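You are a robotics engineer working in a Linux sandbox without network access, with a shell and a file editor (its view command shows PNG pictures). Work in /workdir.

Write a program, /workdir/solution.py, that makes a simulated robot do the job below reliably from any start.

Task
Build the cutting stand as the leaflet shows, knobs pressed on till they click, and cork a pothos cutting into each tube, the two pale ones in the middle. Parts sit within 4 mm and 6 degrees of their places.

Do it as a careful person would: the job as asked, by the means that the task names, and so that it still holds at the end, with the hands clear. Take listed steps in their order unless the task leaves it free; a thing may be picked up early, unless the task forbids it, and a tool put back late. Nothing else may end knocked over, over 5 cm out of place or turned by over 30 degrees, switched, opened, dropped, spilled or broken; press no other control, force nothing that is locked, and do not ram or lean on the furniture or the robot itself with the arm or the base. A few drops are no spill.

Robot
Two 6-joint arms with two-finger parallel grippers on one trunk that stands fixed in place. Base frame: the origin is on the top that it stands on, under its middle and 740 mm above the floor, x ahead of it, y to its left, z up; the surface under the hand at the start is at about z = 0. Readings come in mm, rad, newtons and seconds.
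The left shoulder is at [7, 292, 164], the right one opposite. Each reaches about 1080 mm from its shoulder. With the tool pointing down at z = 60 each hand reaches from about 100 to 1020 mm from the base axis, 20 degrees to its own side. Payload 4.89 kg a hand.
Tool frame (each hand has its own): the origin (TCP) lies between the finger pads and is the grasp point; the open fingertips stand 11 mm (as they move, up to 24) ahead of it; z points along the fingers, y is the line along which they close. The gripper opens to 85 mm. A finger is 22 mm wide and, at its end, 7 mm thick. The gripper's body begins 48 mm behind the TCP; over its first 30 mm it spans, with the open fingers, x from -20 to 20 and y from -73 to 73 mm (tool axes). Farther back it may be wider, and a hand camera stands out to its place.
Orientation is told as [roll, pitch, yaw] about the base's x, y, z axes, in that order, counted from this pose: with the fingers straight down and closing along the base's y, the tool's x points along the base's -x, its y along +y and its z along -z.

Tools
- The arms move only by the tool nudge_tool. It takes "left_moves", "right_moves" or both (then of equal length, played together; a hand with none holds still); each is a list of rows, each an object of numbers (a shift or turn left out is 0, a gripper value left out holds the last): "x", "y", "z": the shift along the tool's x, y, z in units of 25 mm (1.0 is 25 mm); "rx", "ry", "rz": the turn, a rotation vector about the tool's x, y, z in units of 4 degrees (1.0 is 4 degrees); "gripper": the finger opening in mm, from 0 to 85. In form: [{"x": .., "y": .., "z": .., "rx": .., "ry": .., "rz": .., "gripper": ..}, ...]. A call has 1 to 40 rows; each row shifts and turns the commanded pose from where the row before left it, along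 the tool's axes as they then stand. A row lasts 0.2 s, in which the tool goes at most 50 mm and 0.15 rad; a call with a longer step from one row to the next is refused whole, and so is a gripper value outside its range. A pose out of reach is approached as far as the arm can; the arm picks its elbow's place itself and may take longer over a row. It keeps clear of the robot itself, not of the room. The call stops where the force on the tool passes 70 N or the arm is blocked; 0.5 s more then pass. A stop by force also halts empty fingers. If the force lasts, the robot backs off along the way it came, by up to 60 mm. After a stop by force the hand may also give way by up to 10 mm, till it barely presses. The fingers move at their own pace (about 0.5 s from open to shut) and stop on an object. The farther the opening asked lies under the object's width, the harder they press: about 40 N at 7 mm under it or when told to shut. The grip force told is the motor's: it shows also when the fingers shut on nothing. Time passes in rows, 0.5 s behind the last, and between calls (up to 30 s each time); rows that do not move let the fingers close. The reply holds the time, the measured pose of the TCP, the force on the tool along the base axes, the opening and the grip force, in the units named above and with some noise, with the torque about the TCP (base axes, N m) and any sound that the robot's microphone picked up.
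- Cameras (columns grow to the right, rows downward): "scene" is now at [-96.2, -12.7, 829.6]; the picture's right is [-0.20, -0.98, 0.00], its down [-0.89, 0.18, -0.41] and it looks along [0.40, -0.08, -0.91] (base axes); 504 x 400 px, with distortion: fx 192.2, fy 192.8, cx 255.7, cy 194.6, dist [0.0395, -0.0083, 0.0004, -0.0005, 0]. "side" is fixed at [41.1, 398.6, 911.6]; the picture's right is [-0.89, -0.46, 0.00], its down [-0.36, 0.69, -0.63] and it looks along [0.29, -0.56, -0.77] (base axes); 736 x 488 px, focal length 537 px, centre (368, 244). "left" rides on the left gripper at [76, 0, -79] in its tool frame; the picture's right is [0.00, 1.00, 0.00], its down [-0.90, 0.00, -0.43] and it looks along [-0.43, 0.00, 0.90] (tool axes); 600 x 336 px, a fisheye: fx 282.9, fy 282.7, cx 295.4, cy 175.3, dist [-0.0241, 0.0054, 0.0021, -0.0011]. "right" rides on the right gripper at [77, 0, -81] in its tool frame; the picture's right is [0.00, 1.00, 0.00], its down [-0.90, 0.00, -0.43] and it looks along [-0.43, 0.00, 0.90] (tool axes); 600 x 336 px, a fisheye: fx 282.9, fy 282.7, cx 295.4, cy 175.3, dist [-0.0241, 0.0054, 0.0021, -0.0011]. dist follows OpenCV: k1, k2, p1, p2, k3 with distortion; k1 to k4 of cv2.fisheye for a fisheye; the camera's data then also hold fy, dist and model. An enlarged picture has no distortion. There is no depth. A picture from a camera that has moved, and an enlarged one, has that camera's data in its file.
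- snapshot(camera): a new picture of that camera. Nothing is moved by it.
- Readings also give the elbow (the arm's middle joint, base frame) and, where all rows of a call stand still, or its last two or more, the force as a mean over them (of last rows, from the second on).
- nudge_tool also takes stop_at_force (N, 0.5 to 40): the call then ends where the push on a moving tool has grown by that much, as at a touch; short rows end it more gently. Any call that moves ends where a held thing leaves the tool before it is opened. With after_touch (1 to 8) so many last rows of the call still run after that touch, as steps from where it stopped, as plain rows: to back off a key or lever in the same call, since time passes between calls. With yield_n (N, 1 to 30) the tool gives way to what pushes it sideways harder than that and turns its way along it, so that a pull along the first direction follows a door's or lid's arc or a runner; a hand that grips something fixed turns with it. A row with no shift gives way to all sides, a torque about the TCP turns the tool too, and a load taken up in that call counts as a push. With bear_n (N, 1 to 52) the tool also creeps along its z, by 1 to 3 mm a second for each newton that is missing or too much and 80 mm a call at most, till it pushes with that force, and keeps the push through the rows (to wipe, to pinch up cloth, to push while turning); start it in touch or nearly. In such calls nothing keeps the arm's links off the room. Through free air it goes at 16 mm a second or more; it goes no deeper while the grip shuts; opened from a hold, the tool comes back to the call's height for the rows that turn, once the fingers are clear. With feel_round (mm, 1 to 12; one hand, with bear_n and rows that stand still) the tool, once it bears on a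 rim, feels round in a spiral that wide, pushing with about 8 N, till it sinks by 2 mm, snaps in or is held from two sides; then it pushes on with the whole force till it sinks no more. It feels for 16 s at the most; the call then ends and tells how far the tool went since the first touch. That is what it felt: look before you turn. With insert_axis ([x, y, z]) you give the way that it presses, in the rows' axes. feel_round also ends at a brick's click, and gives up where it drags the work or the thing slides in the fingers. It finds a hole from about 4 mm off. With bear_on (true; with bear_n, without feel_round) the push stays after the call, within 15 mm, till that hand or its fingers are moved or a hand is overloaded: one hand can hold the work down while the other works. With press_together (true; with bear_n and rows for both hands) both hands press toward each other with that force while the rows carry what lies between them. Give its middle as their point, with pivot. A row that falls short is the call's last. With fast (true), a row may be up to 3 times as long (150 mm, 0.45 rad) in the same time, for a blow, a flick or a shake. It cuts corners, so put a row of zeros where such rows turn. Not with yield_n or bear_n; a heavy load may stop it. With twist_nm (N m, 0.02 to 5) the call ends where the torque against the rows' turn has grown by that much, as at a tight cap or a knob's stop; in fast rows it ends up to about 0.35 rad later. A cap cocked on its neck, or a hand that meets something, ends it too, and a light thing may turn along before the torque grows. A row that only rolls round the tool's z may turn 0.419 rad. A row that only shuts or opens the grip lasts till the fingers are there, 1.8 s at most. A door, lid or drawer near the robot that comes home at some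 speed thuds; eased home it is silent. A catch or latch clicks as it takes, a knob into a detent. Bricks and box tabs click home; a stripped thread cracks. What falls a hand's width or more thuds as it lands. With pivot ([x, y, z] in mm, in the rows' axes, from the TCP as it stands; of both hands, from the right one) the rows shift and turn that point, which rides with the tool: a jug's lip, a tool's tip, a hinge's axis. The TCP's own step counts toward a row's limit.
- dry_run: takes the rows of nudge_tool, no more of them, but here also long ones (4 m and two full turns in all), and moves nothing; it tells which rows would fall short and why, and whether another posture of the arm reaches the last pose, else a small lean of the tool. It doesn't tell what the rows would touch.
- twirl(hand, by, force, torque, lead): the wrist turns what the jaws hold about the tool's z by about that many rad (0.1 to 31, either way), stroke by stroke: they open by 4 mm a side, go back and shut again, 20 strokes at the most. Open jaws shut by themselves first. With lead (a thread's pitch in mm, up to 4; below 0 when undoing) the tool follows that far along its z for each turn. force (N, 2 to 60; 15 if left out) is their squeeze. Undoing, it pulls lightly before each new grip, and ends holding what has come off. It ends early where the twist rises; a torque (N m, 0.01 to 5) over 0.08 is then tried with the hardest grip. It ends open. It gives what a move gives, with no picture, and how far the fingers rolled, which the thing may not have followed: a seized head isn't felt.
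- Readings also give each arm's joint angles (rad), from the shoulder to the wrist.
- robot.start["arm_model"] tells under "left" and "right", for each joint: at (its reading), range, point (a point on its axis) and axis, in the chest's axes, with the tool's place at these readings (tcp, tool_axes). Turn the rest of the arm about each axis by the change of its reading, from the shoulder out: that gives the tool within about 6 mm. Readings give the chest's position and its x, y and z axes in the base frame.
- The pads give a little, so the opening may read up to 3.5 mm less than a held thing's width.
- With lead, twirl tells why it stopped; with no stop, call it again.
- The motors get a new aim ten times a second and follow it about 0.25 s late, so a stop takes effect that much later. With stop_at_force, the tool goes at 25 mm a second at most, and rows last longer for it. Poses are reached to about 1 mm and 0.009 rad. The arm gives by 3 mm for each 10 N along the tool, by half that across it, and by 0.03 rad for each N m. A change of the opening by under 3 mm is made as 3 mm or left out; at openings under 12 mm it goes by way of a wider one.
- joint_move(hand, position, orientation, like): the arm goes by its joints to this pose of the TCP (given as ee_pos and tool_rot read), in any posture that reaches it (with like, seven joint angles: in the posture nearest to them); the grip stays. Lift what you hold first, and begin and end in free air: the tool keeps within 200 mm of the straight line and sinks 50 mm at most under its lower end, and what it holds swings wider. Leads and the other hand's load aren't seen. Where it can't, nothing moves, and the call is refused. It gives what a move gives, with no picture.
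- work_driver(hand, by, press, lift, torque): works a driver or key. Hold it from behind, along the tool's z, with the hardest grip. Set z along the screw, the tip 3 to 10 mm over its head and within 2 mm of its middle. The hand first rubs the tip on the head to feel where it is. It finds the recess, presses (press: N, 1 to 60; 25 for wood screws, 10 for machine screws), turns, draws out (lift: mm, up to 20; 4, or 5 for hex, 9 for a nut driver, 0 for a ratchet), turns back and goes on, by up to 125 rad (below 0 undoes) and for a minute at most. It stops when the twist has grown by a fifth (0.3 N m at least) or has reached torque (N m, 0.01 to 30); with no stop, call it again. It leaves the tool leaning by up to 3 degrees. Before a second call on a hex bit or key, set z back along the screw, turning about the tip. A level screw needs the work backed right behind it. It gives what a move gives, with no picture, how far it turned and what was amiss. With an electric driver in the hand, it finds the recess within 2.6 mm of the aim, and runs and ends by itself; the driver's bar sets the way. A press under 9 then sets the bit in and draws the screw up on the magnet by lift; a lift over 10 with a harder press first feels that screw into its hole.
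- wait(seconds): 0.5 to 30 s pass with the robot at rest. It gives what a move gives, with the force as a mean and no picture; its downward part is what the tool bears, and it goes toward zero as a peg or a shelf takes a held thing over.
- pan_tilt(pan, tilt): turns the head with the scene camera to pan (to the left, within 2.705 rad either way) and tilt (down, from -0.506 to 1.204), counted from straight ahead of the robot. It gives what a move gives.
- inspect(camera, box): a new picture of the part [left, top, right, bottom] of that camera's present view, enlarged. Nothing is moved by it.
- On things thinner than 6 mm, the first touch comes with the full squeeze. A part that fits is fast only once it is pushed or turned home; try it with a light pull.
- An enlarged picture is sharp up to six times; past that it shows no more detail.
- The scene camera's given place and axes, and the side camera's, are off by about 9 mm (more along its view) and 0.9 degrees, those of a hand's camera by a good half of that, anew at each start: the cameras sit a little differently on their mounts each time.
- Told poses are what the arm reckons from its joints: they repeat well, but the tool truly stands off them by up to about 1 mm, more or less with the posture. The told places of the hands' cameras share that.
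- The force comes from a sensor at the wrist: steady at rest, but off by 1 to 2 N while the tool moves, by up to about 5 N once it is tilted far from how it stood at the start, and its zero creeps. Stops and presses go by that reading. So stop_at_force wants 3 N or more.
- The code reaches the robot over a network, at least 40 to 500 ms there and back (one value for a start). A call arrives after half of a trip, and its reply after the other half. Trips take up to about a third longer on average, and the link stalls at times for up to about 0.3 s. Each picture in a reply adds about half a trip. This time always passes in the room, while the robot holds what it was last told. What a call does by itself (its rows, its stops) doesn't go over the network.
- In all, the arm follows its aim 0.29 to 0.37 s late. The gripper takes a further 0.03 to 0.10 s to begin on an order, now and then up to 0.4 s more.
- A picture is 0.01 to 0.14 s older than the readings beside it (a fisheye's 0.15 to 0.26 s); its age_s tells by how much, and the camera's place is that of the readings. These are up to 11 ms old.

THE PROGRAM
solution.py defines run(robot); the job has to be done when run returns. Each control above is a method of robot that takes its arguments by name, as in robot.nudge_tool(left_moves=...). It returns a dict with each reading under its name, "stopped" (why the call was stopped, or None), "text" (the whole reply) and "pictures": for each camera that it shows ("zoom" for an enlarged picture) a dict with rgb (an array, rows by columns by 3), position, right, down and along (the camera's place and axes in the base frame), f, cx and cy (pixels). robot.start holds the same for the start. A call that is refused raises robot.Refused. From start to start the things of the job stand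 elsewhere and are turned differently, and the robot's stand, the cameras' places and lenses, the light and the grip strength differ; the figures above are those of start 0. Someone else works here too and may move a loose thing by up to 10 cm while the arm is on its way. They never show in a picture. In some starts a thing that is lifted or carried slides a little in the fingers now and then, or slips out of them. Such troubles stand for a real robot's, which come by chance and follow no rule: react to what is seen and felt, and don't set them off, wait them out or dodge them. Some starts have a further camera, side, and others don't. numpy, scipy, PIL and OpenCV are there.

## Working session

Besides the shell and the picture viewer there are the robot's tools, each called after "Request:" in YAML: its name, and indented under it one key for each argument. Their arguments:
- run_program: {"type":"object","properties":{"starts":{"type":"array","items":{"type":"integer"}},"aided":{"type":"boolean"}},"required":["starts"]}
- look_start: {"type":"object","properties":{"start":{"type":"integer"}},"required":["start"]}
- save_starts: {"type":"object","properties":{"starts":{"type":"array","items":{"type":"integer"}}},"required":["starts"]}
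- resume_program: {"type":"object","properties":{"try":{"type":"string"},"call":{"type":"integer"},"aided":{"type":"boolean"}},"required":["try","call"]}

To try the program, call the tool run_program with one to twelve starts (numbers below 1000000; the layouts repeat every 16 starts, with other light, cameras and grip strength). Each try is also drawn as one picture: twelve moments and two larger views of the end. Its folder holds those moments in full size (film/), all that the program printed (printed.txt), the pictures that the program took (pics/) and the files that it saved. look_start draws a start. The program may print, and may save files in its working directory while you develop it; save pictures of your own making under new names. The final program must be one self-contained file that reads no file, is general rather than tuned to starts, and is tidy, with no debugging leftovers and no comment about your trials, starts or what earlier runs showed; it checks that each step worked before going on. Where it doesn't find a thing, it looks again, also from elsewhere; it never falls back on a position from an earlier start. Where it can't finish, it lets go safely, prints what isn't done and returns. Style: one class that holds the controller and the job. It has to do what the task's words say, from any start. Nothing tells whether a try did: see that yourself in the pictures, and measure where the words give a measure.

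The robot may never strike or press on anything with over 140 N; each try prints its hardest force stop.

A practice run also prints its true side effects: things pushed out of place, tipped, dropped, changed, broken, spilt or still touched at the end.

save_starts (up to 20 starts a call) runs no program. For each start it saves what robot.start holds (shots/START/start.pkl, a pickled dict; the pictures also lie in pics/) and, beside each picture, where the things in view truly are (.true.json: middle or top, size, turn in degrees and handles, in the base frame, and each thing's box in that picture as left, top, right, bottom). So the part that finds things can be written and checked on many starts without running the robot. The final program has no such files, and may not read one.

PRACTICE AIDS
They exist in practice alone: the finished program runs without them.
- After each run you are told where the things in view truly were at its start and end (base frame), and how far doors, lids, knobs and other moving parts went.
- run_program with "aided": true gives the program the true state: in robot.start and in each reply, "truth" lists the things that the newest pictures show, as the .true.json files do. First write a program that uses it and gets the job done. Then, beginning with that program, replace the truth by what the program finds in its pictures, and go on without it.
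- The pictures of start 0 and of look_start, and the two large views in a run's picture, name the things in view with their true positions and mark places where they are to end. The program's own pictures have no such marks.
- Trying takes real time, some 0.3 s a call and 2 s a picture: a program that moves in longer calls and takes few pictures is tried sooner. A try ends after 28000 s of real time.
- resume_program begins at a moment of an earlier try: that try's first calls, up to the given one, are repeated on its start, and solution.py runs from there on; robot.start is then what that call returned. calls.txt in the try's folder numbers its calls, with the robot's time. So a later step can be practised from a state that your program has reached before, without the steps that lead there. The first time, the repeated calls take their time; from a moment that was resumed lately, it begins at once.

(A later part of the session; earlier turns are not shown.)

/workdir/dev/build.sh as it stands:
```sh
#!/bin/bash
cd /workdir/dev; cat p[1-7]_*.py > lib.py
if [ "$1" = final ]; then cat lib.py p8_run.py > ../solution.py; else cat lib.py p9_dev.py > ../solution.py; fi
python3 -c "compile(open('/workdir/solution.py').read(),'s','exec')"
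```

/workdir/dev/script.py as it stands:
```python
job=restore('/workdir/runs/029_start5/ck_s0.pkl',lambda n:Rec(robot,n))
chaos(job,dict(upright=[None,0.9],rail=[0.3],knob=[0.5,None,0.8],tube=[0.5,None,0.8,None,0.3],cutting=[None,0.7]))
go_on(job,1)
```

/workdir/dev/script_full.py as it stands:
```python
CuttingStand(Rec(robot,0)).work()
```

```bash
cd /workdir/dev; sed -n 1,260p p7_job.py
```

```text
    # ------------------------------------------------------------ planning

    def ease(self, hand, poses, way, without, spare=0.0):
        """How well the open hand comes to each pose along its fingers, up to 2; far below zero if it doesn't."""
        pads, body = np.vstack([pad_balls(way.opening), pad_balls(way.width)]), hand_balls(way.opening)
        blocks, top = self.obstacles_for(hand, [*without, "top"]), self.blocks["top"]
        alive, room = np.flatnonzero(gap(placed_balls(poses, pads), pads[:, 3], top) > 1), np.full(len(poses), -9.0)
        tips = rest = np.full(len(alive), 1e3)
        for back in (0, 22, APPROACH):
            T = poses[alive] @ pose(-back * Z)
            tips = np.minimum(tips, gap(placed_balls(T, pads), pads[:, 3], blocks))
            rest = np.minimum(rest, self.room_at(hand, T, body, blocks + top))
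            free = (tips > 0.5 + spare / 2) & (rest > 1.5 + spare)
            alive, tips, rest = alive[free], tips[free], rest[free]
        stretch = 1 - ramp(joints_for(self.arms[hand], poses[alive])[0][:, 2], 0.3, 0.9)
        room[alive] = np.minimum(tips, 6) / 6 + np.minimum(rest, 24) / 24 - stretch
        for side, failed in self.failures:
            room -= (side == hand) * np.exp(-np.linalg.norm((poses - failed)[:, :3] * (3, 3, 3, 0.05), axis=(1, 2)))
        return room

    def put_ease(self, hand, thing, held, way, places, height, spare=0.0):
        """The tool poses that let the held thing down to these places from this height, and the ease of each."""
        puts = places @ np.linalg.inv(held)
        without = [thing.name] + [tube.name for tube in self.all_of("tube") if tube.on is self.plinth
                                  and np.linalg.norm(tube.T[:2, 3] - places[0, :2, 3]) < 5]
        room = self.ease(hand, puts, way, without, spare)
        free = np.flatnonzero(room > -5)
        over = self.room_at(hand, shifted(puts[free], height * Z), hand_balls(way.width), self.obstacles_for(hand, without))
        room[free[over < 3 + spare]] = -9
        return puts, room

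    def best_takes(self, thing, frame, ways, hands, without):
        """For each hand and each of the ways, told in this frame, of taking the thing: the best tool pose, if any."""
        options = []
        for hand, way in itertools.product(hands, ways):
            takes = frame @ way.poses
            scores = self.ease(hand, takes, way, without) - way.cost - 0.3 * (1 + takes[:, 2, 2])
            if thing.sort == "cutting":
                balls = np.vstack([pad_balls(way.opening), hand_balls(way.opening)])
                scores += np.minimum(gap(placed_balls(takes, balls), balls[:, 3], self.blocks[thing.name][-1:]), 0) / 20
            take = takes[scores.argmax()]
            options.append(SimpleNamespace(hand=hand, way=way, score=scores.max(), take=take, held=np.linalg.inv(take) @ thing.T))
        return [option for option in options if option.score > -4]

    def brushing(self, thing, option, shifts):
        """How much the thing would brush its neighbours if it were moved by these shifts; endless if the hand would."""
        blocks, balls = self.obstacles_for(option.hand, [thing.name, "top"]), thing.kind.balls
        hand_itself = np.vstack([pad_balls(option.way.width), hand_balls(option.way.width)])
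        path = np.vstack([np.linspace(a, b, 7) for a, b in zip([0 * X, *shifts], shifts)])
        if self.room_at(option.hand, shifted(np.tile(option.take, (len(path), 1, 1)), path), hand_itself, blocks).min() < 0:
            return np.inf
        at = (carry(thing.T, balls[:, :3]) + path[:, None]).reshape(-1, 1, 3)
        depth = np.maximum(balls[:, 3] - gap(at, np.zeros(1), blocks).reshape(len(path), -1), 0)
        return 0.0 if thing.on else np.maximum(depth - depth[0], 0).max(0).sum() / 15

    def way_out(self, thing, option):
        """Shifts that lift the thing from among its neighbours or out of its hole, and what they cost."""
        if thing.on:
            ways = [[(60 if thing.on is self.rack else thing.kind.entry + 18) * thing.T[:3, 2]]]
        else:
            slides = [far * aside + 3 * Z for far in (25, 55, 95) for aside in level_ways(thing.T, 45)]
            ways = [[60 * Z]] + [[slide, slide + 60 * Z] for slide in slides]
        best = (None, 9.0)
        for shifts in ways:
            if best[1] > 0.2:
                cost = self.brushing(thing, option, shifts) + (len(shifts) - 1) * np.linalg.norm(shifts[0]) / 150
                best = min(best, (shifts, cost), key=lambda way: way[1])
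        return best

    def plan(self, thing, seat=None, hands=HANDS):
        """The best grasp by which a hand takes the thing and, if a seat is given, sets it there; None if there is none."""
        options = self.best_takes(thing, thing.T, thing.kind.grasps, hands, [thing.name])
        for option in options * (seat is not None):
            places, height = self.plinth.T @ seat @ thing.kind.rolls, thing.kind.entry + HOVER
            option.score += self.put_ease(option.hand, thing, option.held, option.way, places, height, 1.5)[1].max()
        options = sorted((option for option in options if option.score > -4), key=lambda option: -option.score)[:6]
        for option in options:
            option.lift, cost = self.way_out(thing, option)
            option.score -= cost
        return max((option for option in options if option.lift), key=lambda option: option.score, default=None)

    def free_spots(self, thing, near):
        """Level poses on the top at which the thing could rest clear of all else, the best first, and how good they are."""
        spots = ground(((120, 620), (-470, 330)))[::10, ::10].reshape(-1, 3)
        spots = np.stack([flat_pose(*spot, yaw) for spot in spots for yaw in range(0, 360, 45)])
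        blocks = self.obstacles([thing.name, "top"]) + [block(self.plinth.T, (200, 60, 100))]
        blocks += [rod(arm.base * (1, 1, 0), arm.base, 170) for arm in self.arms.values()]
        balls, places = thing.kind.balls[::len(thing.kind.balls) // 12 + 1], spots @ thing.kind.rests[0]
        room = gap(placed_balls(places, balls), balls[:, 3], blocks)
        room = np.minimum(room, 50) + 0.5 * np.minimum(gap(places[:, None, :3, 3], np.zeros(1), blocks), 100) - 1e3 * (room < 8)
        merit = room / 40 - np.linalg.norm(places[:, :3, 3] - near, axis=1) / 500
        order = np.argsort(-merit)[:min(200, np.sum(merit > -5))]
        return spots[order], merit[order]

    # ------------------------------------------------------------ taking and setting down

    def in_place(self, thing, view):
        """Whether a last view from just before the grasp still shows the thing where it was."""
        if thing.sort == "cutting":
            body = carry(thing.T, np.outer(np.arange(-80, 15, 3), Z))
            colour = np.maximum(*(tint_at([view], name, body)[0] for name in ("cork", "stem")))
            share = np.mean(colour[sighted(view, body)[1]].tolist() + [1])
        else:
            subject = thing.on if thing.sort == "tube" else thing
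            share = abs(fit(subject.kind.shape, subject.T, [view], ON_TOP, (3, 2), firmness=30.0)[1]) if subject else 1
        log('  in place', round(share, 2))
        return share > 0.3

    def reach_for(self, thing, plan):
        """Brings the open fingers round the thing. Returns whether they got there without meeting anything."""
        hand, self.examined = plan.hand, None
        log('  reach', thing.name, hand, 'w', plan.way.width, plan.way.opening, 'tilt', round(angle_between(plan.held[:3, 2], -Z)), fmt(plan.take), 'score', round(plan.score, 2), np.round(plan.lift[0]))
        thing.tries += 1
        self.failures.append((hand, plan.take))
        if not self.travel(hand, plan.take @ pose(-APPROACH * Z), plan.way.opening):
            log('  no way to the grasp')
            return False
        if not self.in_place(thing, self.shoot(hand, [thing.name, *([thing.on.name] if thing.on else [])])):
            return False
        if self.slide(hand, plan.take, 25, stop_at_force=5 if thing.sort == "cutting" else 10):
            self.release(hand, plan.way.opening)
            return False
        return True

    def pick(self, thing, plan):
        """Takes the thing by the planned grasp and lifts it. Returns whether the hand holds it."""
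        hand, way = plan.hand, plan.way
        if not self.reach_for(thing, plan):
            return False
        for under in thing.kind.closing:
            if not self.squeezes(hand):
                self.grip(hand, way.width - under)
            if self.squeezes(hand) and thing.sort == "cutting":
                self.settle(hand)
        if not self.holds(hand) or abs(self.width(hand) - way.width + 1) > (9 if thing.sort == "cutting" else 4):
            log('  grasp failed')
            self.release(hand, way.opening)
            if thing.sort == "tube" and thing.tries > 1:
                self.forget(thing, thing.T[:3, 3])
            return False
        self.failures.pop()
        off = twist_between(plan.held, np.linalg.inv(self.tool(hand)) @ thing.T)
        self.note_hold(hand, thing, twisted(plan.held, off * (1, 0, 1, 0, 1, 0)))
        self.note(thing, None)
        self.shoot(hand); log('  HOLD0', thing.name, self.robot.n, np.round(thing.held[:3].ravel(), 4).tolist())
        for shift in plan.lift:
            self.slide(hand, shifted(plan.take, shift), 70)
            if not self.still_held(hand, thing):
                return False
        return True

    def rake(self, thing):
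        """Drags a thing that can't be taken into the open: a cutting astride its stem, the rest under the fingertips."""
        soft, middle = thing.sort == "cutting", middle_of(thing.kind.shape, thing.T)
        column = np.array([(0, 0, 0, 22), (0, 0, 45, 36), (0, 0, 100, 55), (0, 0, 170, 60)], float)
        slides = [far * aside for far in (25, 50, 85) for aside in level_ways(thing.T, 30) if aside @ thing.T[:3, 2] > -0.6]
        blocks = self.obstacles([thing.name, "top"]) + [b for hand in HANDS for b in self.arm_blocks(hand, self.rest[hand])]
        room = gap(middle + np.array(slides)[:, None] + column[:, :3], column[:, 3], blocks)
        gains = np.minimum(room, 30) / 8 - np.linalg.norm(slides, axis=1) / 100
        back = pose(middle + (200 - hits(middle + 200 * Z, -Z[None], self.blocks[thing.name])[0]) * Z)
        options = self.best_takes(thing, *((thing.T, ASTRIDE_STEM) if soft else (back, ON_ITS_BACK)), HANDS, [])
        options = sorted(options, key=lambda option: -option.score)[:4]
        for option in options:
            merits = gains - [0.5 * self.brushing(thing, option, [slide]) for slide in slides]
            option.lift, option.score = [slides[merits.argmax()]], option.score + merits.max()
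        plan = max(options, key=lambda option: option.score, default=None)
        log('RAKE', thing.name, plan and round(plan.score, 2))
        if plan and plan.score > -np.inf and self.reach_for(thing, plan):
            if not soft:
                self.slide(plan.hand, shifted(plan.take, -12 * Z), 10, stop_at_force=5)
            press = {"stop_at_force": 6} if soft else {"bear_n": 6}
            self.slide(plan.hand, shifted(self.aim[plan.hand], plan.lift[0]), 25, **press)
            self.note(thing, shifted(thing.T, (self.tool(plan.hand) - plan.take)[:3, 3] * (1, 1, 0)))
            self.release(plan.hand, plan.way.opening)

    def note_hold(self, hand, thing, held):
        thing.held = held
        self.load[hand] = np.column_stack([carry(held, thing.kind.balls[:, :3]), thing.kind.balls[:, 3]])

    def still_held(self, hand, thing):
        """Whether the thing is still in the fingers; if not, it is given up as lost below them."""
        if len(self.load[hand]) and not self.holds(hand):
            self.forget(thing, self.tool(hand)[:3, 3] * (1, 1, 0))
            self.load[hand], above = np.zeros((0, 4)), shifted(self.aim[hand], 50 * Z)
            if self.room_at(hand, above[None], hand_balls(self.width(hand)), self.obstacles_for(hand)) > 5:
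                self.slide(hand, above, 80)
        return len(self.load[hand]) > 0

    def bring(self, hand, thing, goal):
        """Carries the held thing till the tool is at the goal. Returns whether it got there, still holding it."""
        arrived = self.travel(hand, goal)
        if not arrived: log('  not brought', self.state['stopped'], np.round(apart(goal, self.tool(hand))))
        return self.still_held(hand, thing) and arrived

    def release(self, hand, opening):
        """Opens the fingers and draws them back."""
        self.grip(hand, opening)
        self.load[hand] = np.zeros((0, 4))
        self.slide(hand, self.aim[hand] @ pose(-APPROACH * Z), 80)

    def see_hold(self, hand, thing, own):
        """Lets the other hand look at the held thing from the side, and notes how it sits in the fingers.

        Returns by how much that moves its lower end.
        """
        rest, tool, before = self.rest[hand], self.tool(hand), thing.held
        self.rest[hand], thing.T = self.joints(hand), tool @ before
        views = self.look_at(other(hand), thing, 3, [own])
        middle, fits = carry(tool, 14 * Z), []
        for degrees in (0, -12, 12, -24, 24, -38, 38):
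            T = pose(middle, turn(tool[:3, 1], degrees)) @ pose(-middle) @ thing.T
            if thing.sort == "cutting":
                fits.append(fit_cutting(T, views, (14, 8, 5, 3, 2), firmness=1.0))
            elif thing.sort == "tube":
                fits.append(fit_tube(T, views))
            else:
                fits.append(fit(thing.kind.shape, T, views, FREE, (10, 6, 3, 2), firmness=2.0))
        T, share = max(fits, key=lambda found: found[1] - apart(found[0], thing.T)[1] / 300)
        log('  see hold', len(views), round(share, 2), np.round(twist_between(before, np.linalg.inv(tool) @ T) * (1, 1, 1, 57, 57, 57), 1), [(round(s, 2), round(apart(F, thing.T)[1])) for F, s in fits])
        self.rest[hand], thing.T = rest, None
        if len(views) > 1 and share > (0.2 if thing.sort == "cutting" else 0.4):
            self.note_hold(hand, thing, np.linalg.inv(tool) @ T)
        end = thing.kind.balls[:, 2].min() * Z
        return np.linalg.norm(carry(thing.held, end) - carry(before, end))

    def set_down(self, hand, thing, way):
        """Lays the held thing on a free part of the top; failing that, on what lies below it."""
        spots, merit = self.free_spots(thing, self.tool(hand)[:3, 3] * (0.5, 0.3, 0) + 150 * X)
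        grasp = np.linalg.inv(thing.held)
        lies = sorted((rest @ roll for rest in thing.kind.rests for roll in thing.kind.rolls), key=lambda T: (T @ grasp)[2, 2])
        lies = np.stack([shifted(T, above * Z) for T in lies[:3] for above in (0, 8, 22)])
        places = (spots[:, None] @ lies).reshape(-1, 4, 4)
        puts, room = self.put_ease(hand, thing, thing.held, way, places, 45)
        merit = np.repeat(merit, len(lies)) + room - 2 * puts[:, 2, 2] - places[:, 2, 3] / 10
        merit -= 0.05 * np.abs(joints_for(self.arms[hand], puts)[0] - self.joints(hand)).sum(1)
        for best in np.argsort(-merit)[:min(20, np.sum(room > -5)):4]:
            if len(self.load[hand]) and self.bring(hand, thing, shifted(puts[best], 45 * Z)):
                self.slide(hand, shifted(puts[best], -2 * Z), 25, stop_at_force=4)
                self.note(thing, places[best])
                self.release(hand, way.opening)
                log('  set down', thing.name, fmt(thing.T))
        if len(self.load[hand]):
            self.let_go(hand, way.opening)
            self.forget(thing, self.tool(hand)[:3, 3] * (1, 1, 0))

    def let_go(self, hand, opening):
        """Lowers what the hand holds till it touches, and opens the fingers."""
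        self.slide(hand, shifted(self.aim[hand], -self.aim[hand][2, 3] * Z), 25, stop_at_force=4)
        self.release(hand, opening)

    # ------------------------------------------------------------ fitting

    def track_stand(self, hand, view):
        """Corrects the stand's place by the view. Returns whether the view agrees with it."""
        guide = next((rail for rail in self.all_of("rail") if rail.on is self.plinth), self.plinth)
        veil(view, self.screens([guide.name]) + ball_blocks(self.tool(hand), self.load[hand], 4))
        T, share = fit(guide.kind.shape, guide.T, [view], ON_TOP, (4, 2, 2), firmness=100.0)
        log('  track', guide.name, round(share, 2), np.round(twist_between(guide.T, T)[[0, 1, 5]] * (1, 1, 57.3), 2))
        if share > 0.5:
```

```bash
cd /workdir/dev; sed -n 261,480p p7_job.py; cat p8_run.py p9_dev.py; cat lg.sh ed.py off.py
```

```text
            self.note(self.plinth, T @ np.linalg.inv(guide.T) @ self.plinth.T)
        return not 0 <= share < 0.3

    def hover(self, hand, thing, way, seat):
        """Brings the held thing over its seat. Gives the pose that it is to have on the plinth, or None."""
        height, places = thing.kind.entry + HOVER, seat @ thing.kind.rolls
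        puts, room = self.put_ease(hand, thing, thing.held, way, self.plinth.T @ places, height, -1.5)
        turning = np.abs(joints_for(self.arms[hand], shifted(puts, height * Z))[0] - self.joints(hand)).sum(1)
        if not np.any(room > -5): log('  no put')
        for best in np.argsort(0.2 * np.sqrt(turning) - room)[:min(3, np.sum(room > -5))]:
            if len(self.load[hand]) and self.bring(hand, thing, shifted(puts[best], height * Z)):
                return places[best]
        return None

    def let_down(self, hand, thing, put):
        """Lowers the held thing till the tool is at put, feeling round on a rim that it meets. Returns whether it is home."""
        soft = thing.sort == "cutting"
        self.park(other(hand))
        self.slide(hand, shifted(put, (thing.kind.entry + 4) * Z), 40, stop_at_force=8)
        for _ in range(3):
            down = self.aim[hand][2, 3] - put[2, 3] + (1.5 if soft else 9)
            met = self.slide(hand, shifted(self.aim[hand], -down * Z), 10 if down < 40 else 25, stop_at_force=4 if soft else 8)
            short = self.tool(hand)[2, 3] - put[2, 3]
            log('  left to go', round(short, 1))
            if short < {"cutting": 7, "knob": 7, "tube": 11}.get(thing.sort, 3.5):
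                return bool(met) or soft
            if soft or not self.holds(hand):
                break
            self.send(hand, [self.aim[hand]] * 2, bear_n=10, feel_round=5, insert_axis=(-self.aim[hand][2, :3]).tolist())
            if self.tool(hand)[2, 3] - put[2, 3] > short - 2:
                break
        return False

    def insert(self, hand, thing, way, seat):
        """Sets the held thing into its seat on the plinth and lets go; if it doesn't go home, it is laid aside."""
        hold_known, stand_known, misses = thing.sort != "cutting", False, 0
        for _ in range(7):
            place = self.hover(hand, thing, way, seat) if misses < 3 else None
            if place is None:
                break
            view = self.shoot(hand)
            log('  HOLD', thing.name, self.robot.n, np.round(thing.held[:3].ravel(), 4).tolist())
            if not self.track_stand(hand, view) and not stand_known:
                self.follow(other(hand), self.plinth)
                stand_known = True
                continue
            if not hold_known and self.see_hold(hand, thing, view) > 6:
                continue
            put = self.plinth.T @ place @ np.linalg.inv(thing.held)
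            if self.let_down(hand, thing, put) or not self.holds(hand):
                self.note(thing, self.plinth.T @ place, self.plinth)
                self.release(hand, way.opening)
                break
            self.slide(hand, shifted(self.aim[hand], (put[2, 3] + thing.kind.entry + HOVER - self.aim[hand][2, 3]) * Z), 40)
            if self.still_held(hand, thing):
                self.failures.append((hand, put))
                self.follow(other(hand), self.plinth)
            hold_known, misses = False, misses + 1
        if len(self.load[hand]):
            self.set_down(hand, thing, way)

    def press(self, hand, point, force):
        """Presses down on the point with the fingertips. Returns how much higher it was met; None if out of reach."""
        opening, tips = 13, pose((0, 0, -fingertip(13)))
        poses = np.stack([pose(point, turn(Z, yaw) @ FINGERS_DOWN) @ tips for yaw in ALL_ROUND])
        room = self.room_at(hand, shifted(poses, 3 * Z), hand_balls(opening), self.obstacles_for(hand))
        best = np.argmax(np.minimum(room, 20) - np.abs(joints_for(self.arms[hand], poses)[0] - self.joints(hand)).sum(1))
        if room[best] < 3 or not self.travel(hand, shifted(poses[best], 30 * Z), opening):
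            return None
        self.slide(hand, shifted(poses[best], -6 * Z), 25, stop_at_force=4)
        met = self.tool(hand)[2, 3] - poses[best][2, 3]
        log('  touch', round(met, 1))
        if force and -4 < met < 12:
            self.slide(hand, shifted(poses[best], -22 * Z), 10, stop_at_force=force)
            self.slide(hand, shifted(poses[best], 6 * Z), 25)
            self.slide(hand, shifted(poses[best], -6 * Z), 15, stop_at_force=4)
            met = self.tool(hand)[2, 3] - poses[best][2, 3]
            log('  pressed', round(met, 1))
        self.slide(hand, shifted(poses[best], 40 * Z), 80)
        return met

    def looks_seated(self, thing, views):
        if thing.sort == "cutting":
            T, share = fit_corked(thing.T, views)
        else:
            T, share = fit(thing.kind.shape, thing.T, views, FREE, (5, 3, 2), firmness=5.0)
        log('  seated', thing.name, len(views), round(share, 2), np.round(twist_between(thing.T, T) * (1, 1, 1, 57, 57, 57), 1))
        return share > (0.5 if len(views) < 2 else 0.3) and apart(T, thing.T)[0] < 3.5

    def seated(self, hand, thing):
        """Whether the thing sits in its seat: a knob is pressed and felt, a tube is felt, the rest are looked at."""
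        if thing.sort in ("knob", "tube"):
            top = carry(thing.T, (22.5 if thing.sort == "knob" else 145) * Z)
            met = self.press(hand, top, 40 if thing.sort == "knob" else 0)
            if thing.sort == "knob" and self.clicks <= sum(knob.on is self.plinth for knob in self.all_of("knob")) - 1:
                log('  no click')
                met = self.press(hand, top, 40)
            return met is None or abs(met) < 2.5
        views = [self.shoot(hand, [thing.name])]
        return self.looks_seated(thing, views) or self.looks_seated(thing, self.look_at(hand, thing, 3, views))

    # ------------------------------------------------------------ the job

    def best_plan(self, things, seat=None):
        """Chooses among the things, looks closely at the chosen one and plans its grasp. Gives both."""
        plans = [(thing, self.plan(thing, seat)) for thing in things]
        thing, plan = max(plans, key=lambda pair: (pair[1].score if pair[1] else -9) - 0.3 * pair[0].tries)
        if thing is self.examined:
            return thing, plan
        hand = plan.hand if plan else nearer_hand(thing.T[:3, 3])
        if not self.examine(hand, thing):
            return None, None
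        plan = self.plan(thing, seat, [hand])
        return thing, plan if plan and plan.score > 1 + (seat is not None) else self.plan(thing, seat)

    def cuttings_near(self, blocks, distance):
        """The loose cuttings that lie over these blocks or within this distance of them."""
        balls = KINDS["cutting"].balls
        return [cutting for cutting in self.unfitted("cutting") if not cutting.on and gap(
            carry(cutting.T, balls[:, :3]) - np.outer((0, 20, 40), Z)[:, None], balls[:, 3], blocks).min() < distance]

    def move_aside(self, things):
        """Lays one of the things on a free part of the top; one that can't be taken is raked into the open."""
        thing, plan = self.best_plan(things)
        log('ASIDE', thing and thing.name, bool(plan))
        if plan and (plan.score > -1 or thing.sort != "cutting" or thing.tries > 1):
            if self.pick(thing, plan):
                self.set_down(plan.hand, thing, plan.way)
        elif thing and not thing.on:
            thing.tries += 1
            self.rake(thing)

    def make_way(self, thing):
        """Helps a thing that can't go straight to its seat: it is laid aside, or a cutting that hinders it."""
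        near = [cutting for cutting in self.cuttings_near(self.blocks[thing.name], 70) if cutting is not thing]
        if thing.sort != "cutting" and not near and self.plan(thing):
            near = self.cuttings_near(self.blocks[self.plinth.name], 90)
        self.move_aside([cutting for cutting in near if cutting.tries < 4] + [thing] * (thing.sort == "cutting") or [thing])

    def fitted(self, sort, seat):
        """The thing of this sort that is known to sit in this seat, or None."""
        return next((thing for thing in self.all_of(sort) if thing.on is self.plinth
                     and np.linalg.norm((thing.T - self.plinth.T @ seat)[:3, 3]) < 10), None)

    def install(self, sort, seat, shade):
        """Does one step of the leaflet. Returns whether it is done."""
        hand = nearer_hand(carry(self.plinth.T, seat[:3, 3]))
        for _ in range(12):
            if not self.search(sort, lambda: self.fitted(sort, seat) or self.unfitted(sort, shade)):
                break
            thing = self.fitted(sort, seat)
            if thing and self.seated(hand, thing):
                return True
            if thing:
                self.examined = None
                self.examine(hand, thing)
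                continue
            things = sorted(self.unfitted(sort, shade), key=lambda thing: thing.on is self.rack)
            thing, plan = self.best_plan(things[:1] if sort == "tube" else things, seat)
            if thing is None or thing.on is self.plinth:
                continue
            if not (plan and (plan.score > 0.5 or thing.tries or sort != "cutting")):
                self.make_way(thing)
            elif self.pick(thing, plan):
                hand = plan.hand
                self.insert(hand, thing, plan.way, seat)
        return False

    def take_stock(self):
        """Finds all the parts."""
        self.survey()
        for thing in self.all_of("knob", "cutting"):
            if not thing.sure and not thing.on:
                self.examine(nearer_hand(thing.T[:3, 3]), thing)
        self.search("cutting", lambda: len(self.all_of("cutting")) == 4, 8)
        self.blocks["unseen"] = []

    def clear_parts(self):
        """Takes the cuttings off the parts that they lie on."""
        for _ in range(10):
            parts = [b for thing in self.all_of("plinth", "rail", "upright", "knob") for b in self.blocks[thing.name]]
            lying = self.cuttings_near(parts, 5)
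            if not lying and len(self.all_of("upright", "knob")) < 4:
                lying = [cutting for cutting in self.unfitted("cutting") if cutting.T[2, 3] > 24 and not cutting.on]
            lying = [cutting for cutting in lying if cutting.tries < 4]
            if lying:
                self.move_aside(lying)

    def check_cuttings(self, steps):
        """Looks the cuttings over and corks any again that isn't home. Gives the steps that stay undone."""
        corks = np.array([carry(self.plinth.T @ seat, 8 * Z) for _, seat, _ in steps])
        views = self.look(nearer_hand(corks[0]), corks, 3, 260, [cutting.name for cutting in self.all_of("cutting")])
        home = [(step, self.fitted(*step[:2])) for step in steps]
        doubtful = [step for step, cutting in home if not (cutting and self.looks_seated(cutting, views))]
        return [step for step in doubtful if not self.install(*step)]

    def work(self):
        """Does the whole job, leaves both hands empty and clear, and prints what isn't done."""
        undone = list(STEPS)
        try:
            self.take_stock()
            listing(self); checkpoint(self, 'stock')
            self.clear_parts()
            checkpoint(self, 'clear')
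            while undone and (log('STEP', 13 - len(undone)) or self.install(*undone[0]) or undone[0][0] == "cutting"):
                undone.pop(0)
                checkpoint(self, f's{12 - len(undone)}')
            undone = undone or self.check_cuttings(STEPS[-4:])
        except self.robot.Refused as refusal:
            print("The robot refused a move:", refusal)
        for hand in HANDS:
            if len(self.load[hand]):
                self.let_go(hand, min(self.width(hand) + 15, 85))
        for hand in HANDS:
            self.park(hand)
        for sort, seat, shade in undone:
            print(f"Not done: the {shade + ' ' if shade else ''}{sort}, {seat[0, 3]:.0f} mm from the plinth's middle.")


def run(robot):
    CuttingStand(robot).work()


# ---------------------------------------------------------------- DEV ONLY
import pickle, sys, time, os, json, traceback
LOG = None
def log(*a):
    LOG.write(' '.join(map(str, a)) + '\n'); LOG.flush()
def fmt(T):
    if T is None: return 'None'
    return '(%.1f %.1f %.1f|z %.2f %.2f %.2f|yaw %.1f)' % (*T[:3, 3], *T[:3, 2], yaw_of(T))
class Rec:
    chaos = None
    def __init__(s, robot, n0):
        s.r, s.n, s.start, s.Refused, s.out = robot, n0, robot.start, robot.Refused, open('replies.pkl', 'wb')
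    def __getattr__(s, name):
        def call(**k):
            if name == 'nudge_tool' and s.chaos: s.chaos(k)
            rep = getattr(s.r, name)(**k); s.n += 1
            pickle.dump((s.n, name, k, rep), s.out); s.out.flush()
            if name == 'nudge_tool':
                h = 'left' if 'left_moves' in k else 'right'
                o = {a: b for a, b in k.items() if 'moves' not in a}
                if o or rep['stopped'] or 'sound' in rep['text'] or 'click' in rep['text'] or 'gripper' in k[h + '_moves'][0] and len(k[h + '_moves']) == 1:
                    extra = [l for l in rep['text'].split('\n') if not l.startswith(('left_', 'right_', 'time_s', 'chest', 'head pan')) and 'joints allow' not in l]
                    log(f'   #{s.n}', h[0], len(k[h + '_moves']), o, rep[h + '_ee_pos'], 'F', rep[h + '_wrist_force'], 'w', rep[h + '_grip_width'], rep[h + '_finger_force'], ' / '.join(extra).replace("the force on the tool changed by as much as was asked; the commanded pose now lies on the row's line, as far along as the tool got", 'FORCE')[:330])
            return rep
        return call
def save_views(views, tag):
    pickle.dump([SimpleNamespace(**{**v.__dict__, 'rgb': v.rgb.astype('f2'), 'maps': {}}) for v in views], open(f'views_{tag}.pkl', 'wb'))
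def load_views(path):
    V = pickle.load(open(path, 'rb'))
    for v in V: v.rgb = v.rgb.astype('f4')
    return V
def listing(job):
    for t in job.things:
        if t.sort != 'tube': log('  *', t.name, t.shade or '', fmt(t.T), t.on.name if t.on else '')
def checkpoint(job, tag):
    pickle.dump((job.robot.n, {k: (next(v) if k == 'numbers' else v) for k, v in job.__dict__.items() if k != 'robot' and not callable(v)}), open(f'ck_{tag}.pkl', 'wb'))
    log('CHECKPOINT', tag, 'call', job.robot.n, 't', job.state['time_s'])
def restore(path, robot):
    n, d = pickle.load(open(path, 'rb'))
    job = CuttingStand.__new__(CuttingStand); job.__dict__.update(d); job.robot = robot(n)
    job.numbers = itertools.count(job.numbers)
    for t in job.things: t.kind = KINDS[t.sort]
    return job
def run(robot):
    global LOG
    LOG = open('log.txt', 'w'); t0 = time.time()
    env = dict(globals()); env['robot'] = robot
    try:
        exec(compile(open('/workdir/dev/script.py').read(), 'script', 'exec'), env)
    except Exception:
        log(traceback.format_exc()); print(traceback.format_exc()[-900:])
    log('real', round(time.time() - t0))
def chaos(job, todo):
    # todo: {sort: [fraction of the travel at which the fingers open for a moment, or None, ...]}
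    def hook(k):
        h = 'left' if 'left_moves' in k else 'right'; rows = k[h + '_moves']
        held = [t for t in job.things if t.T is None]
        if len(k) == 1 and len(rows) > 7 and len(job.load[h]) and held and todo.get(held[0].sort):
            f = todo[held[0].sort].pop(0)
            if f is not None:
                i = int(f * (len(rows) - 5)); log('  CHAOS', held[0].name, i, len(rows))
                rows[i]['gripper'] = job.width(h) + 12; rows[i + 4]['gripper'] = job.opening[h]
    job.robot.chaos = hook
def go_on(job, done):
    # runs work() from a checkpoint after so many steps
    job.take_stock = lambda: None
    if done >= 0: job.clear_parts = lambda: None
    left = [max(done, 0)]; install = job.install
    def skip(*step):
        left[0] -= 1
        return left[0] >= 0 or install(*step)
    job.install = skip
    job.work()
#!/bin/bash
# short log of a run: lg.sh NNN [from-pattern]
f=$(ls /workdir/runs/$1*/log.txt)
if [ -n "$2" ]; then sed -n "/$2/,\$p" $f; else cat $f; fi | grep -v -e HOLD -e CHECKPOINT -e '^DONE' | grep -v -E '^   #[0-9]+ . [0-9]+ \{[^}]*\} \[[^]]*\] F \[[^]]*\] w [0-9.]+ [0-9.]+ *$' | sed -e 's/stopped in row/row/; s/the commanded pose is now the measured one//' | cut -c1-${W:-210}
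def sub(f,*pairs):
    f='/workdir/dev/'+f; s=open(f).read()
    for a,b in pairs:
        assert a in s,(f,a)
        s=s.replace(a,b)
    open(f,'w').write(s)
def between(f,a,b,new):
    f='/workdir/dev/'+f; s=open(f).read(); i=s.index(a); j=s.index(b,i) if b else len(s)
    open(f,'w').write(s[:i]+new+s[j:])
# offline preamble: loads the built program
import sys; sys.path.insert(0,'/workdir/dev')
exec(compile(open('/workdir/solution.py').read(),'/workdir/solution.py','exec'))
from mont import mont
from data import *
LOG=sys.stdout
def show(view,gamma=0.7): return (255*(np.clip(view.rgb[...,::-1],0,255)/255.)**gamma*(0.6+0.4*view.seen[...,None])).astype('u1').copy()
def dots(im,uv,col,sc=1):
    for u in np.round((uv+0.5)*sc-0.5).astype(int):
        if 0<=u[0]<im.shape[1] and 0<=u[1]<im.shape[0]: im[u[1],u[0]]=col
def replies(run):
    out=[]; f=open(glob.glob(f'/workdir/runs/{run}*/replies.pkl')[0],'rb')
    try:
        while 1: out.append(pickle.load(f))
    except EOFError: return out
def ck(run,tag): return restore(glob.glob(f'/workdir/runs/{run}*/ck_{tag}.pkl')[0],lambda n:SimpleNamespace(n=n))
def reshoot(job,R,n,without=()):
    i=[k for k,e in enumerate(R) if e[0]==n][0]; _,name,k,rep=R[i]
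    j=max(q for q in range(i) if R[q][1]=='nudge_tool'); job.state=R[j][3]; job.aim={h:job.tool(h) for h in HANDS}
    job.robot=SimpleNamespace(inspect=lambda **kw:rep,n=n); return job.shoot(k['camera'],without)
def shots(R,a,b): return [n for n,name,k,r in R if name=='inspect' and a<=n<=b]
def tr(R,n,word): return [(t['centre'],t['yaw'],t['tilt']) for e in R if e[0]==n for t in e[3].get('truth',[]) if word in t['name']]
def draw(im,v,shape,T,col=(0,255,0)):
    dots(im,project(v,outline(shape,T,v,3)[0])[0],col); return im
def pic(R,n,size=450):
    r=[e for e in R if e[0]==n][0][3]; im=r['pictures']['zoom']['rgb'][...,::-1].copy()
    im=(255*(im/255.)**0.7).astype('u1'); cv2.putText(im,str(n),(10,30),0,1,(0,0,255),2); return cv2.resize(im,(size,size),interpolation=cv2.INTER_AREA)
def grid(ims,cols=4,out='/workdir/v/a.png'):
    ims=list(ims)
    while len(ims)%cols: ims.append(ims[0]*0)
    cv2.imwrite(out,np.vstack([np.hstack(ims[i:i+cols]) for i in range(0,len(ims),cols)]))
class End(Exception): pass
class Replay:
    """feeds recorded replies after call n; raises End after call `until`"""
    class Refused(Exception): pass
    def __init__(s,R,n,until=1e9): s.R={e[0]:e for e in R}; s.n=n; s.until=until
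    def __getattr__(s,name):
        def call(**k):
            if s.n+1>s.until or s.n+1 not in s.R: raise End(name,k)
            s.n+=1; e=s.R[s.n]
            if e[1]!=name or set(e[2])!=set(k): raise End('differs',s.n,name,e[1])
            return e[3]
        return call
def replay(run,tag,until=1e9):
    R=replies(run); job=ck(run,tag); job.robot=Replay(R,job.robot.n,until); return job,R
```

```bash
cd /workdir/dev; cp script.py script_chaos.py; cp script_full.py script.py; ./build.sh
```

```text
(no output)
```

Request:
run_program:
  starts: [0,1,2]
  aided: true

```text
start 0: the program ran to its end; ended at 1807 s after 634 calls; force stops 0; side effects: none; picture: runs/031_start0/film.png
truly, at the start (base frame, mm): stand plinth middle [336.0, -36.0, 14.0], turned -89.0 degrees; wooden upright middle [422.0, -4.0, 9.0], turned 91.0 degrees; wooden upright middle [464.0, -182.0, 9.0], turned -126.0 degrees; tube rail middle [235.0, -57.0, 8.0], turned -88.0 degrees; glass tube middle [238.0, 207.0, 79.0], turned 91.0 degrees; glass tube middle [294.0, 208.0, 79.0], turned 91.0 degrees; glass tube middle [350.0, 209.0, 79.0], turned 91.0 degrees; glass tube middle [406.0, 210.0, 79.0], turned 91.0 degrees; dark pothos cutting middle [194.0, -364.0, 94.0], turned -144.0 degrees; pale pothos cutting middle [351.0, -456.0, 20.0], turned 104.0 degrees; pale pothos cutting middle [446.0, -486.0, 12.0], turned -24.0 degrees; dark pothos cutting middle [457.0, -282.0, 25.0], turned -18.0 degrees; brass knob middle [61.0, 91.0, 12.0], turned -89.0 degrees; brass knob middle [163.0, -32.0, 12.0], turned 65.0 degrees; cutting stand leaflet middle [634.0, -115.0, 133.0], turned -92.0 degrees; cutting holder middle [346.0, -322.0, 51.0], turned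 -88.0 degrees
truly, at the end (base frame, mm): stand plinth middle [336.0, -36.0, 14.0], turned -89.0 degrees; wooden upright middle [338.0, -192.0, 76.0], turned -89.0 degrees; wooden upright middle [334.0, 118.0, 76.0], turned 91.0 degrees; tube rail middle [336.0, -37.0, 121.0], turned -89.0 degrees; glass tube middle [337.0, -136.0, 83.0], turned 61.0 degrees; glass tube middle [336.0, -69.0, 83.0], turned 61.0 degrees; glass tube middle [335.0, -4.0, 83.0], turned 70.0 degrees; glass tube middle [334.0, 63.0, 83.0], turned 60.0 degrees; dark pothos cutting middle [194.0, -364.0, 94.0], turned -144.0 degrees; pale pothos cutting middle [77.0, 12.0, 12.0], turned 48.0 degrees; pale pothos cutting middle [334.0, -10.0, 154.0], turned -102.0 degrees; dark pothos cutting middle [430.0, -270.0, 17.0], turned -3.0 degrees; brass knob middle [334.0, 118.0, 140.0], turned -58.0 degrees; brass knob middle [338.0, -192.0, 140.0], turned 22.0 degrees
Not done: the dark cutting, 99 mm from the plinth's middle.
Not done: the pale cutting, -33 mm from the plinth's middle.
Not done: the dark cutting, -99 mm from the plinth's middle.

start 1: the program ran to its end; ended at 737 s after 283 calls; force stops 0; side effects: none; picture: runs/031_start1/film.png
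truly, at the start (base frame, mm): stand plinth middle [360.0, -61.0, 14.0], turned -88.0 degrees; wooden upright middle [457.0, 76.0, 9.0], turned 94.0 degrees; wooden upright middle [458.0, -173.0, 9.0], turned -101.0 degrees; tube rail middle [229.0, -70.0, 8.0], turned -89.0 degrees; glass tube middle [209.0, 183.0, 79.0], turned 90.0 degrees; glass tube middle [265.0, 183.0, 79.0], turned 90.0 degrees; glass tube middle [321.0, 184.0, 79.0], turned 90.0 degrees; glass tube middle [377.0, 184.0, 79.0], turned 90.0 degrees; dark pothos cutting middle [303.0, -261.0, 15.0], turned 82.0 degrees; pale pothos cutting middle [224.0, -372.0, 19.0], turned 24.0 degrees; pale pothos cutting middle [456.0, -321.0, 101.0], turned -172.0 degrees; dark pothos cutting middle [568.0, -301.0, 14.0], turned -131.0 degrees; brass knob middle [101.0, 106.0, 12.0], turned 169.0 degrees; brass knob middle [156.0, 42.0, 12.0], turned 129.0 degrees; cutting stand leaflet middle [630.0, -38.0, 133.0], turned -90.0 degrees; spacer batten middle [496.0, 430.0, 10.0], turned -180.0 degrees
truly, at the end (base frame, mm): stand plinth middle [360.0, -61.0, 14.0], turned -88.0 degrees; wooden upright middle [364.0, -216.0, 76.0], turned -88.0 degrees; wooden upright middle [355.0, 94.0, 76.0], turned 92.0 degrees; tube rail middle [229.0, -70.0, 8.0], turned -89.0 degrees; glass tube middle [209.0, 183.0, 79.0], turned 90.0 degrees; glass tube middle [265.0, 183.0, 79.0], turned 90.0 degrees; glass tube middle [321.0, 184.0, 79.0], turned 90.0 degrees; glass tube middle [377.0, 184.0, 79.0], turned 90.0 degrees; dark pothos cutting middle [303.0, -262.0, 14.0], turned 82.0 degrees; pale pothos cutting middle [224.0, -377.0, 19.0], turned 21.0 degrees; pale pothos cutting middle [463.0, -322.0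, 101.0], turned -171.0 degrees; dark pothos cutting middle [544.0, -407.0, 14.0], turned 142.0 degrees; brass knob middle [101.0, 106.0, 12.0], turned 169.0 degrees; brass knob middle [156.0, 42.0, 12.0], turned 129.0 degrees
Not done: the upright, 155 mm from the plinth's middle.
Not done: the rail, 0 mm from the plinth's middle.
Not done: the knob, -155 mm from the plinth's middle.
Not done: the knob, 155 mm from the plinth's middle.
Not done: the tube, -99 mm from the plinth's middle.
Not done: the tube, -33 mm from the plinth's middle.
Not done: the tube, 33 mm from the plinth's middle.
Not done: the tube, 99 mm from the plinth's middle.
Not done: the dark cutting, 99 mm from the plinth's middle.
Not done: the pale cutting, 33 mm from the plinth's middle.
Not done: the pale cutting, -33 mm from the plinth's middle.
Not done: the dark cutting, -99 mm from the plinth's middle.

start 2: the program ran to its end; ended at 1067 s after 465 calls; force stops 0; side effects: none; picture: runs/031_start2/film.png
truly, at the start (base frame, mm): stand plinth middle [362.0, -53.0, 14.0], turned -87.0 degrees; wooden upright middle [458.0, 42.0, 9.0], turned 97.0 degrees; wooden upright middle [484.0, -117.0, 9.0], turned -83.0 degrees; tube rail middle [206.0, -24.0, 8.0], turned -93.0 degrees; glass tube middle [361.0, 229.0, 79.0], turned 87.0 degrees; glass tube middle [417.0, 226.0, 79.0], turned 87.0 degrees; glass tube middle [473.0, 224.0, 79.0], turned 87.0 degrees; glass tube middle [529.0, 221.0, 79.0], turned 87.0 degrees; dark pothos cutting middle [196.0, -24.0, 30.0], turned -139.0 degrees; pale pothos cutting middle [149.0, -172.0, 19.0], turned 46.0 degrees; pale pothos cutting middle [547.0, -376.0, 11.0], turned 169.0 degrees; dark pothos cutting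 middle [505.0, -414.0, 26.0], turned 103.0 degrees; brass knob middle [254.0, 196.0, 12.0], turned 152.0 degrees; brass knob middle [109.0, 197.0, 12.0], turned 109.0 degrees; board stack leaflet middle [628.0, 510.0, 133.0], turned -90.0 degrees; cutting stand leaflet middle [629.0, -53.0, 133.0], turned -88.0 degrees
truly, at the end (base frame, mm): stand plinth middle [362.0, -53.0, 14.0], turned -87.0 degrees; wooden upright middle [370.0, -208.0, 76.0], turned -87.0 degrees; wooden upright middle [355.0, 102.0, 76.0], turned 93.0 degrees; tube rail middle [362.0, -53.0, 121.0], turned -87.0 degrees; glass tube middle [357.0, 46.0, 83.0], turned 63.0 degrees; glass tube middle [360.0, -20.0, 83.0], turned 48.0 degrees; glass tube middle [363.0, -85.0, 83.0], turned 48.0 degrees; glass tube middle [366.0, -151.0, 83.0], turned 47.0 degrees; dark pothos cutting middle [357.0, 46.0, 159.0], turned 158.0 degrees; pale pothos cutting middle [355.0, -22.0, 154.0], turned -151.0 degrees; pale pothos cutting middle [367.0, -91.0, 154.0], turned -61.0 degrees; dark pothos cutting middle [367.0, -151.0, 159.0], turned -127.0 degrees; brass knob middle [370.0, -208.0, 140.0], turned 125.0 degrees; brass knob middle [355.0, 102.0, 140.0], turned 134.0 degrees
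```

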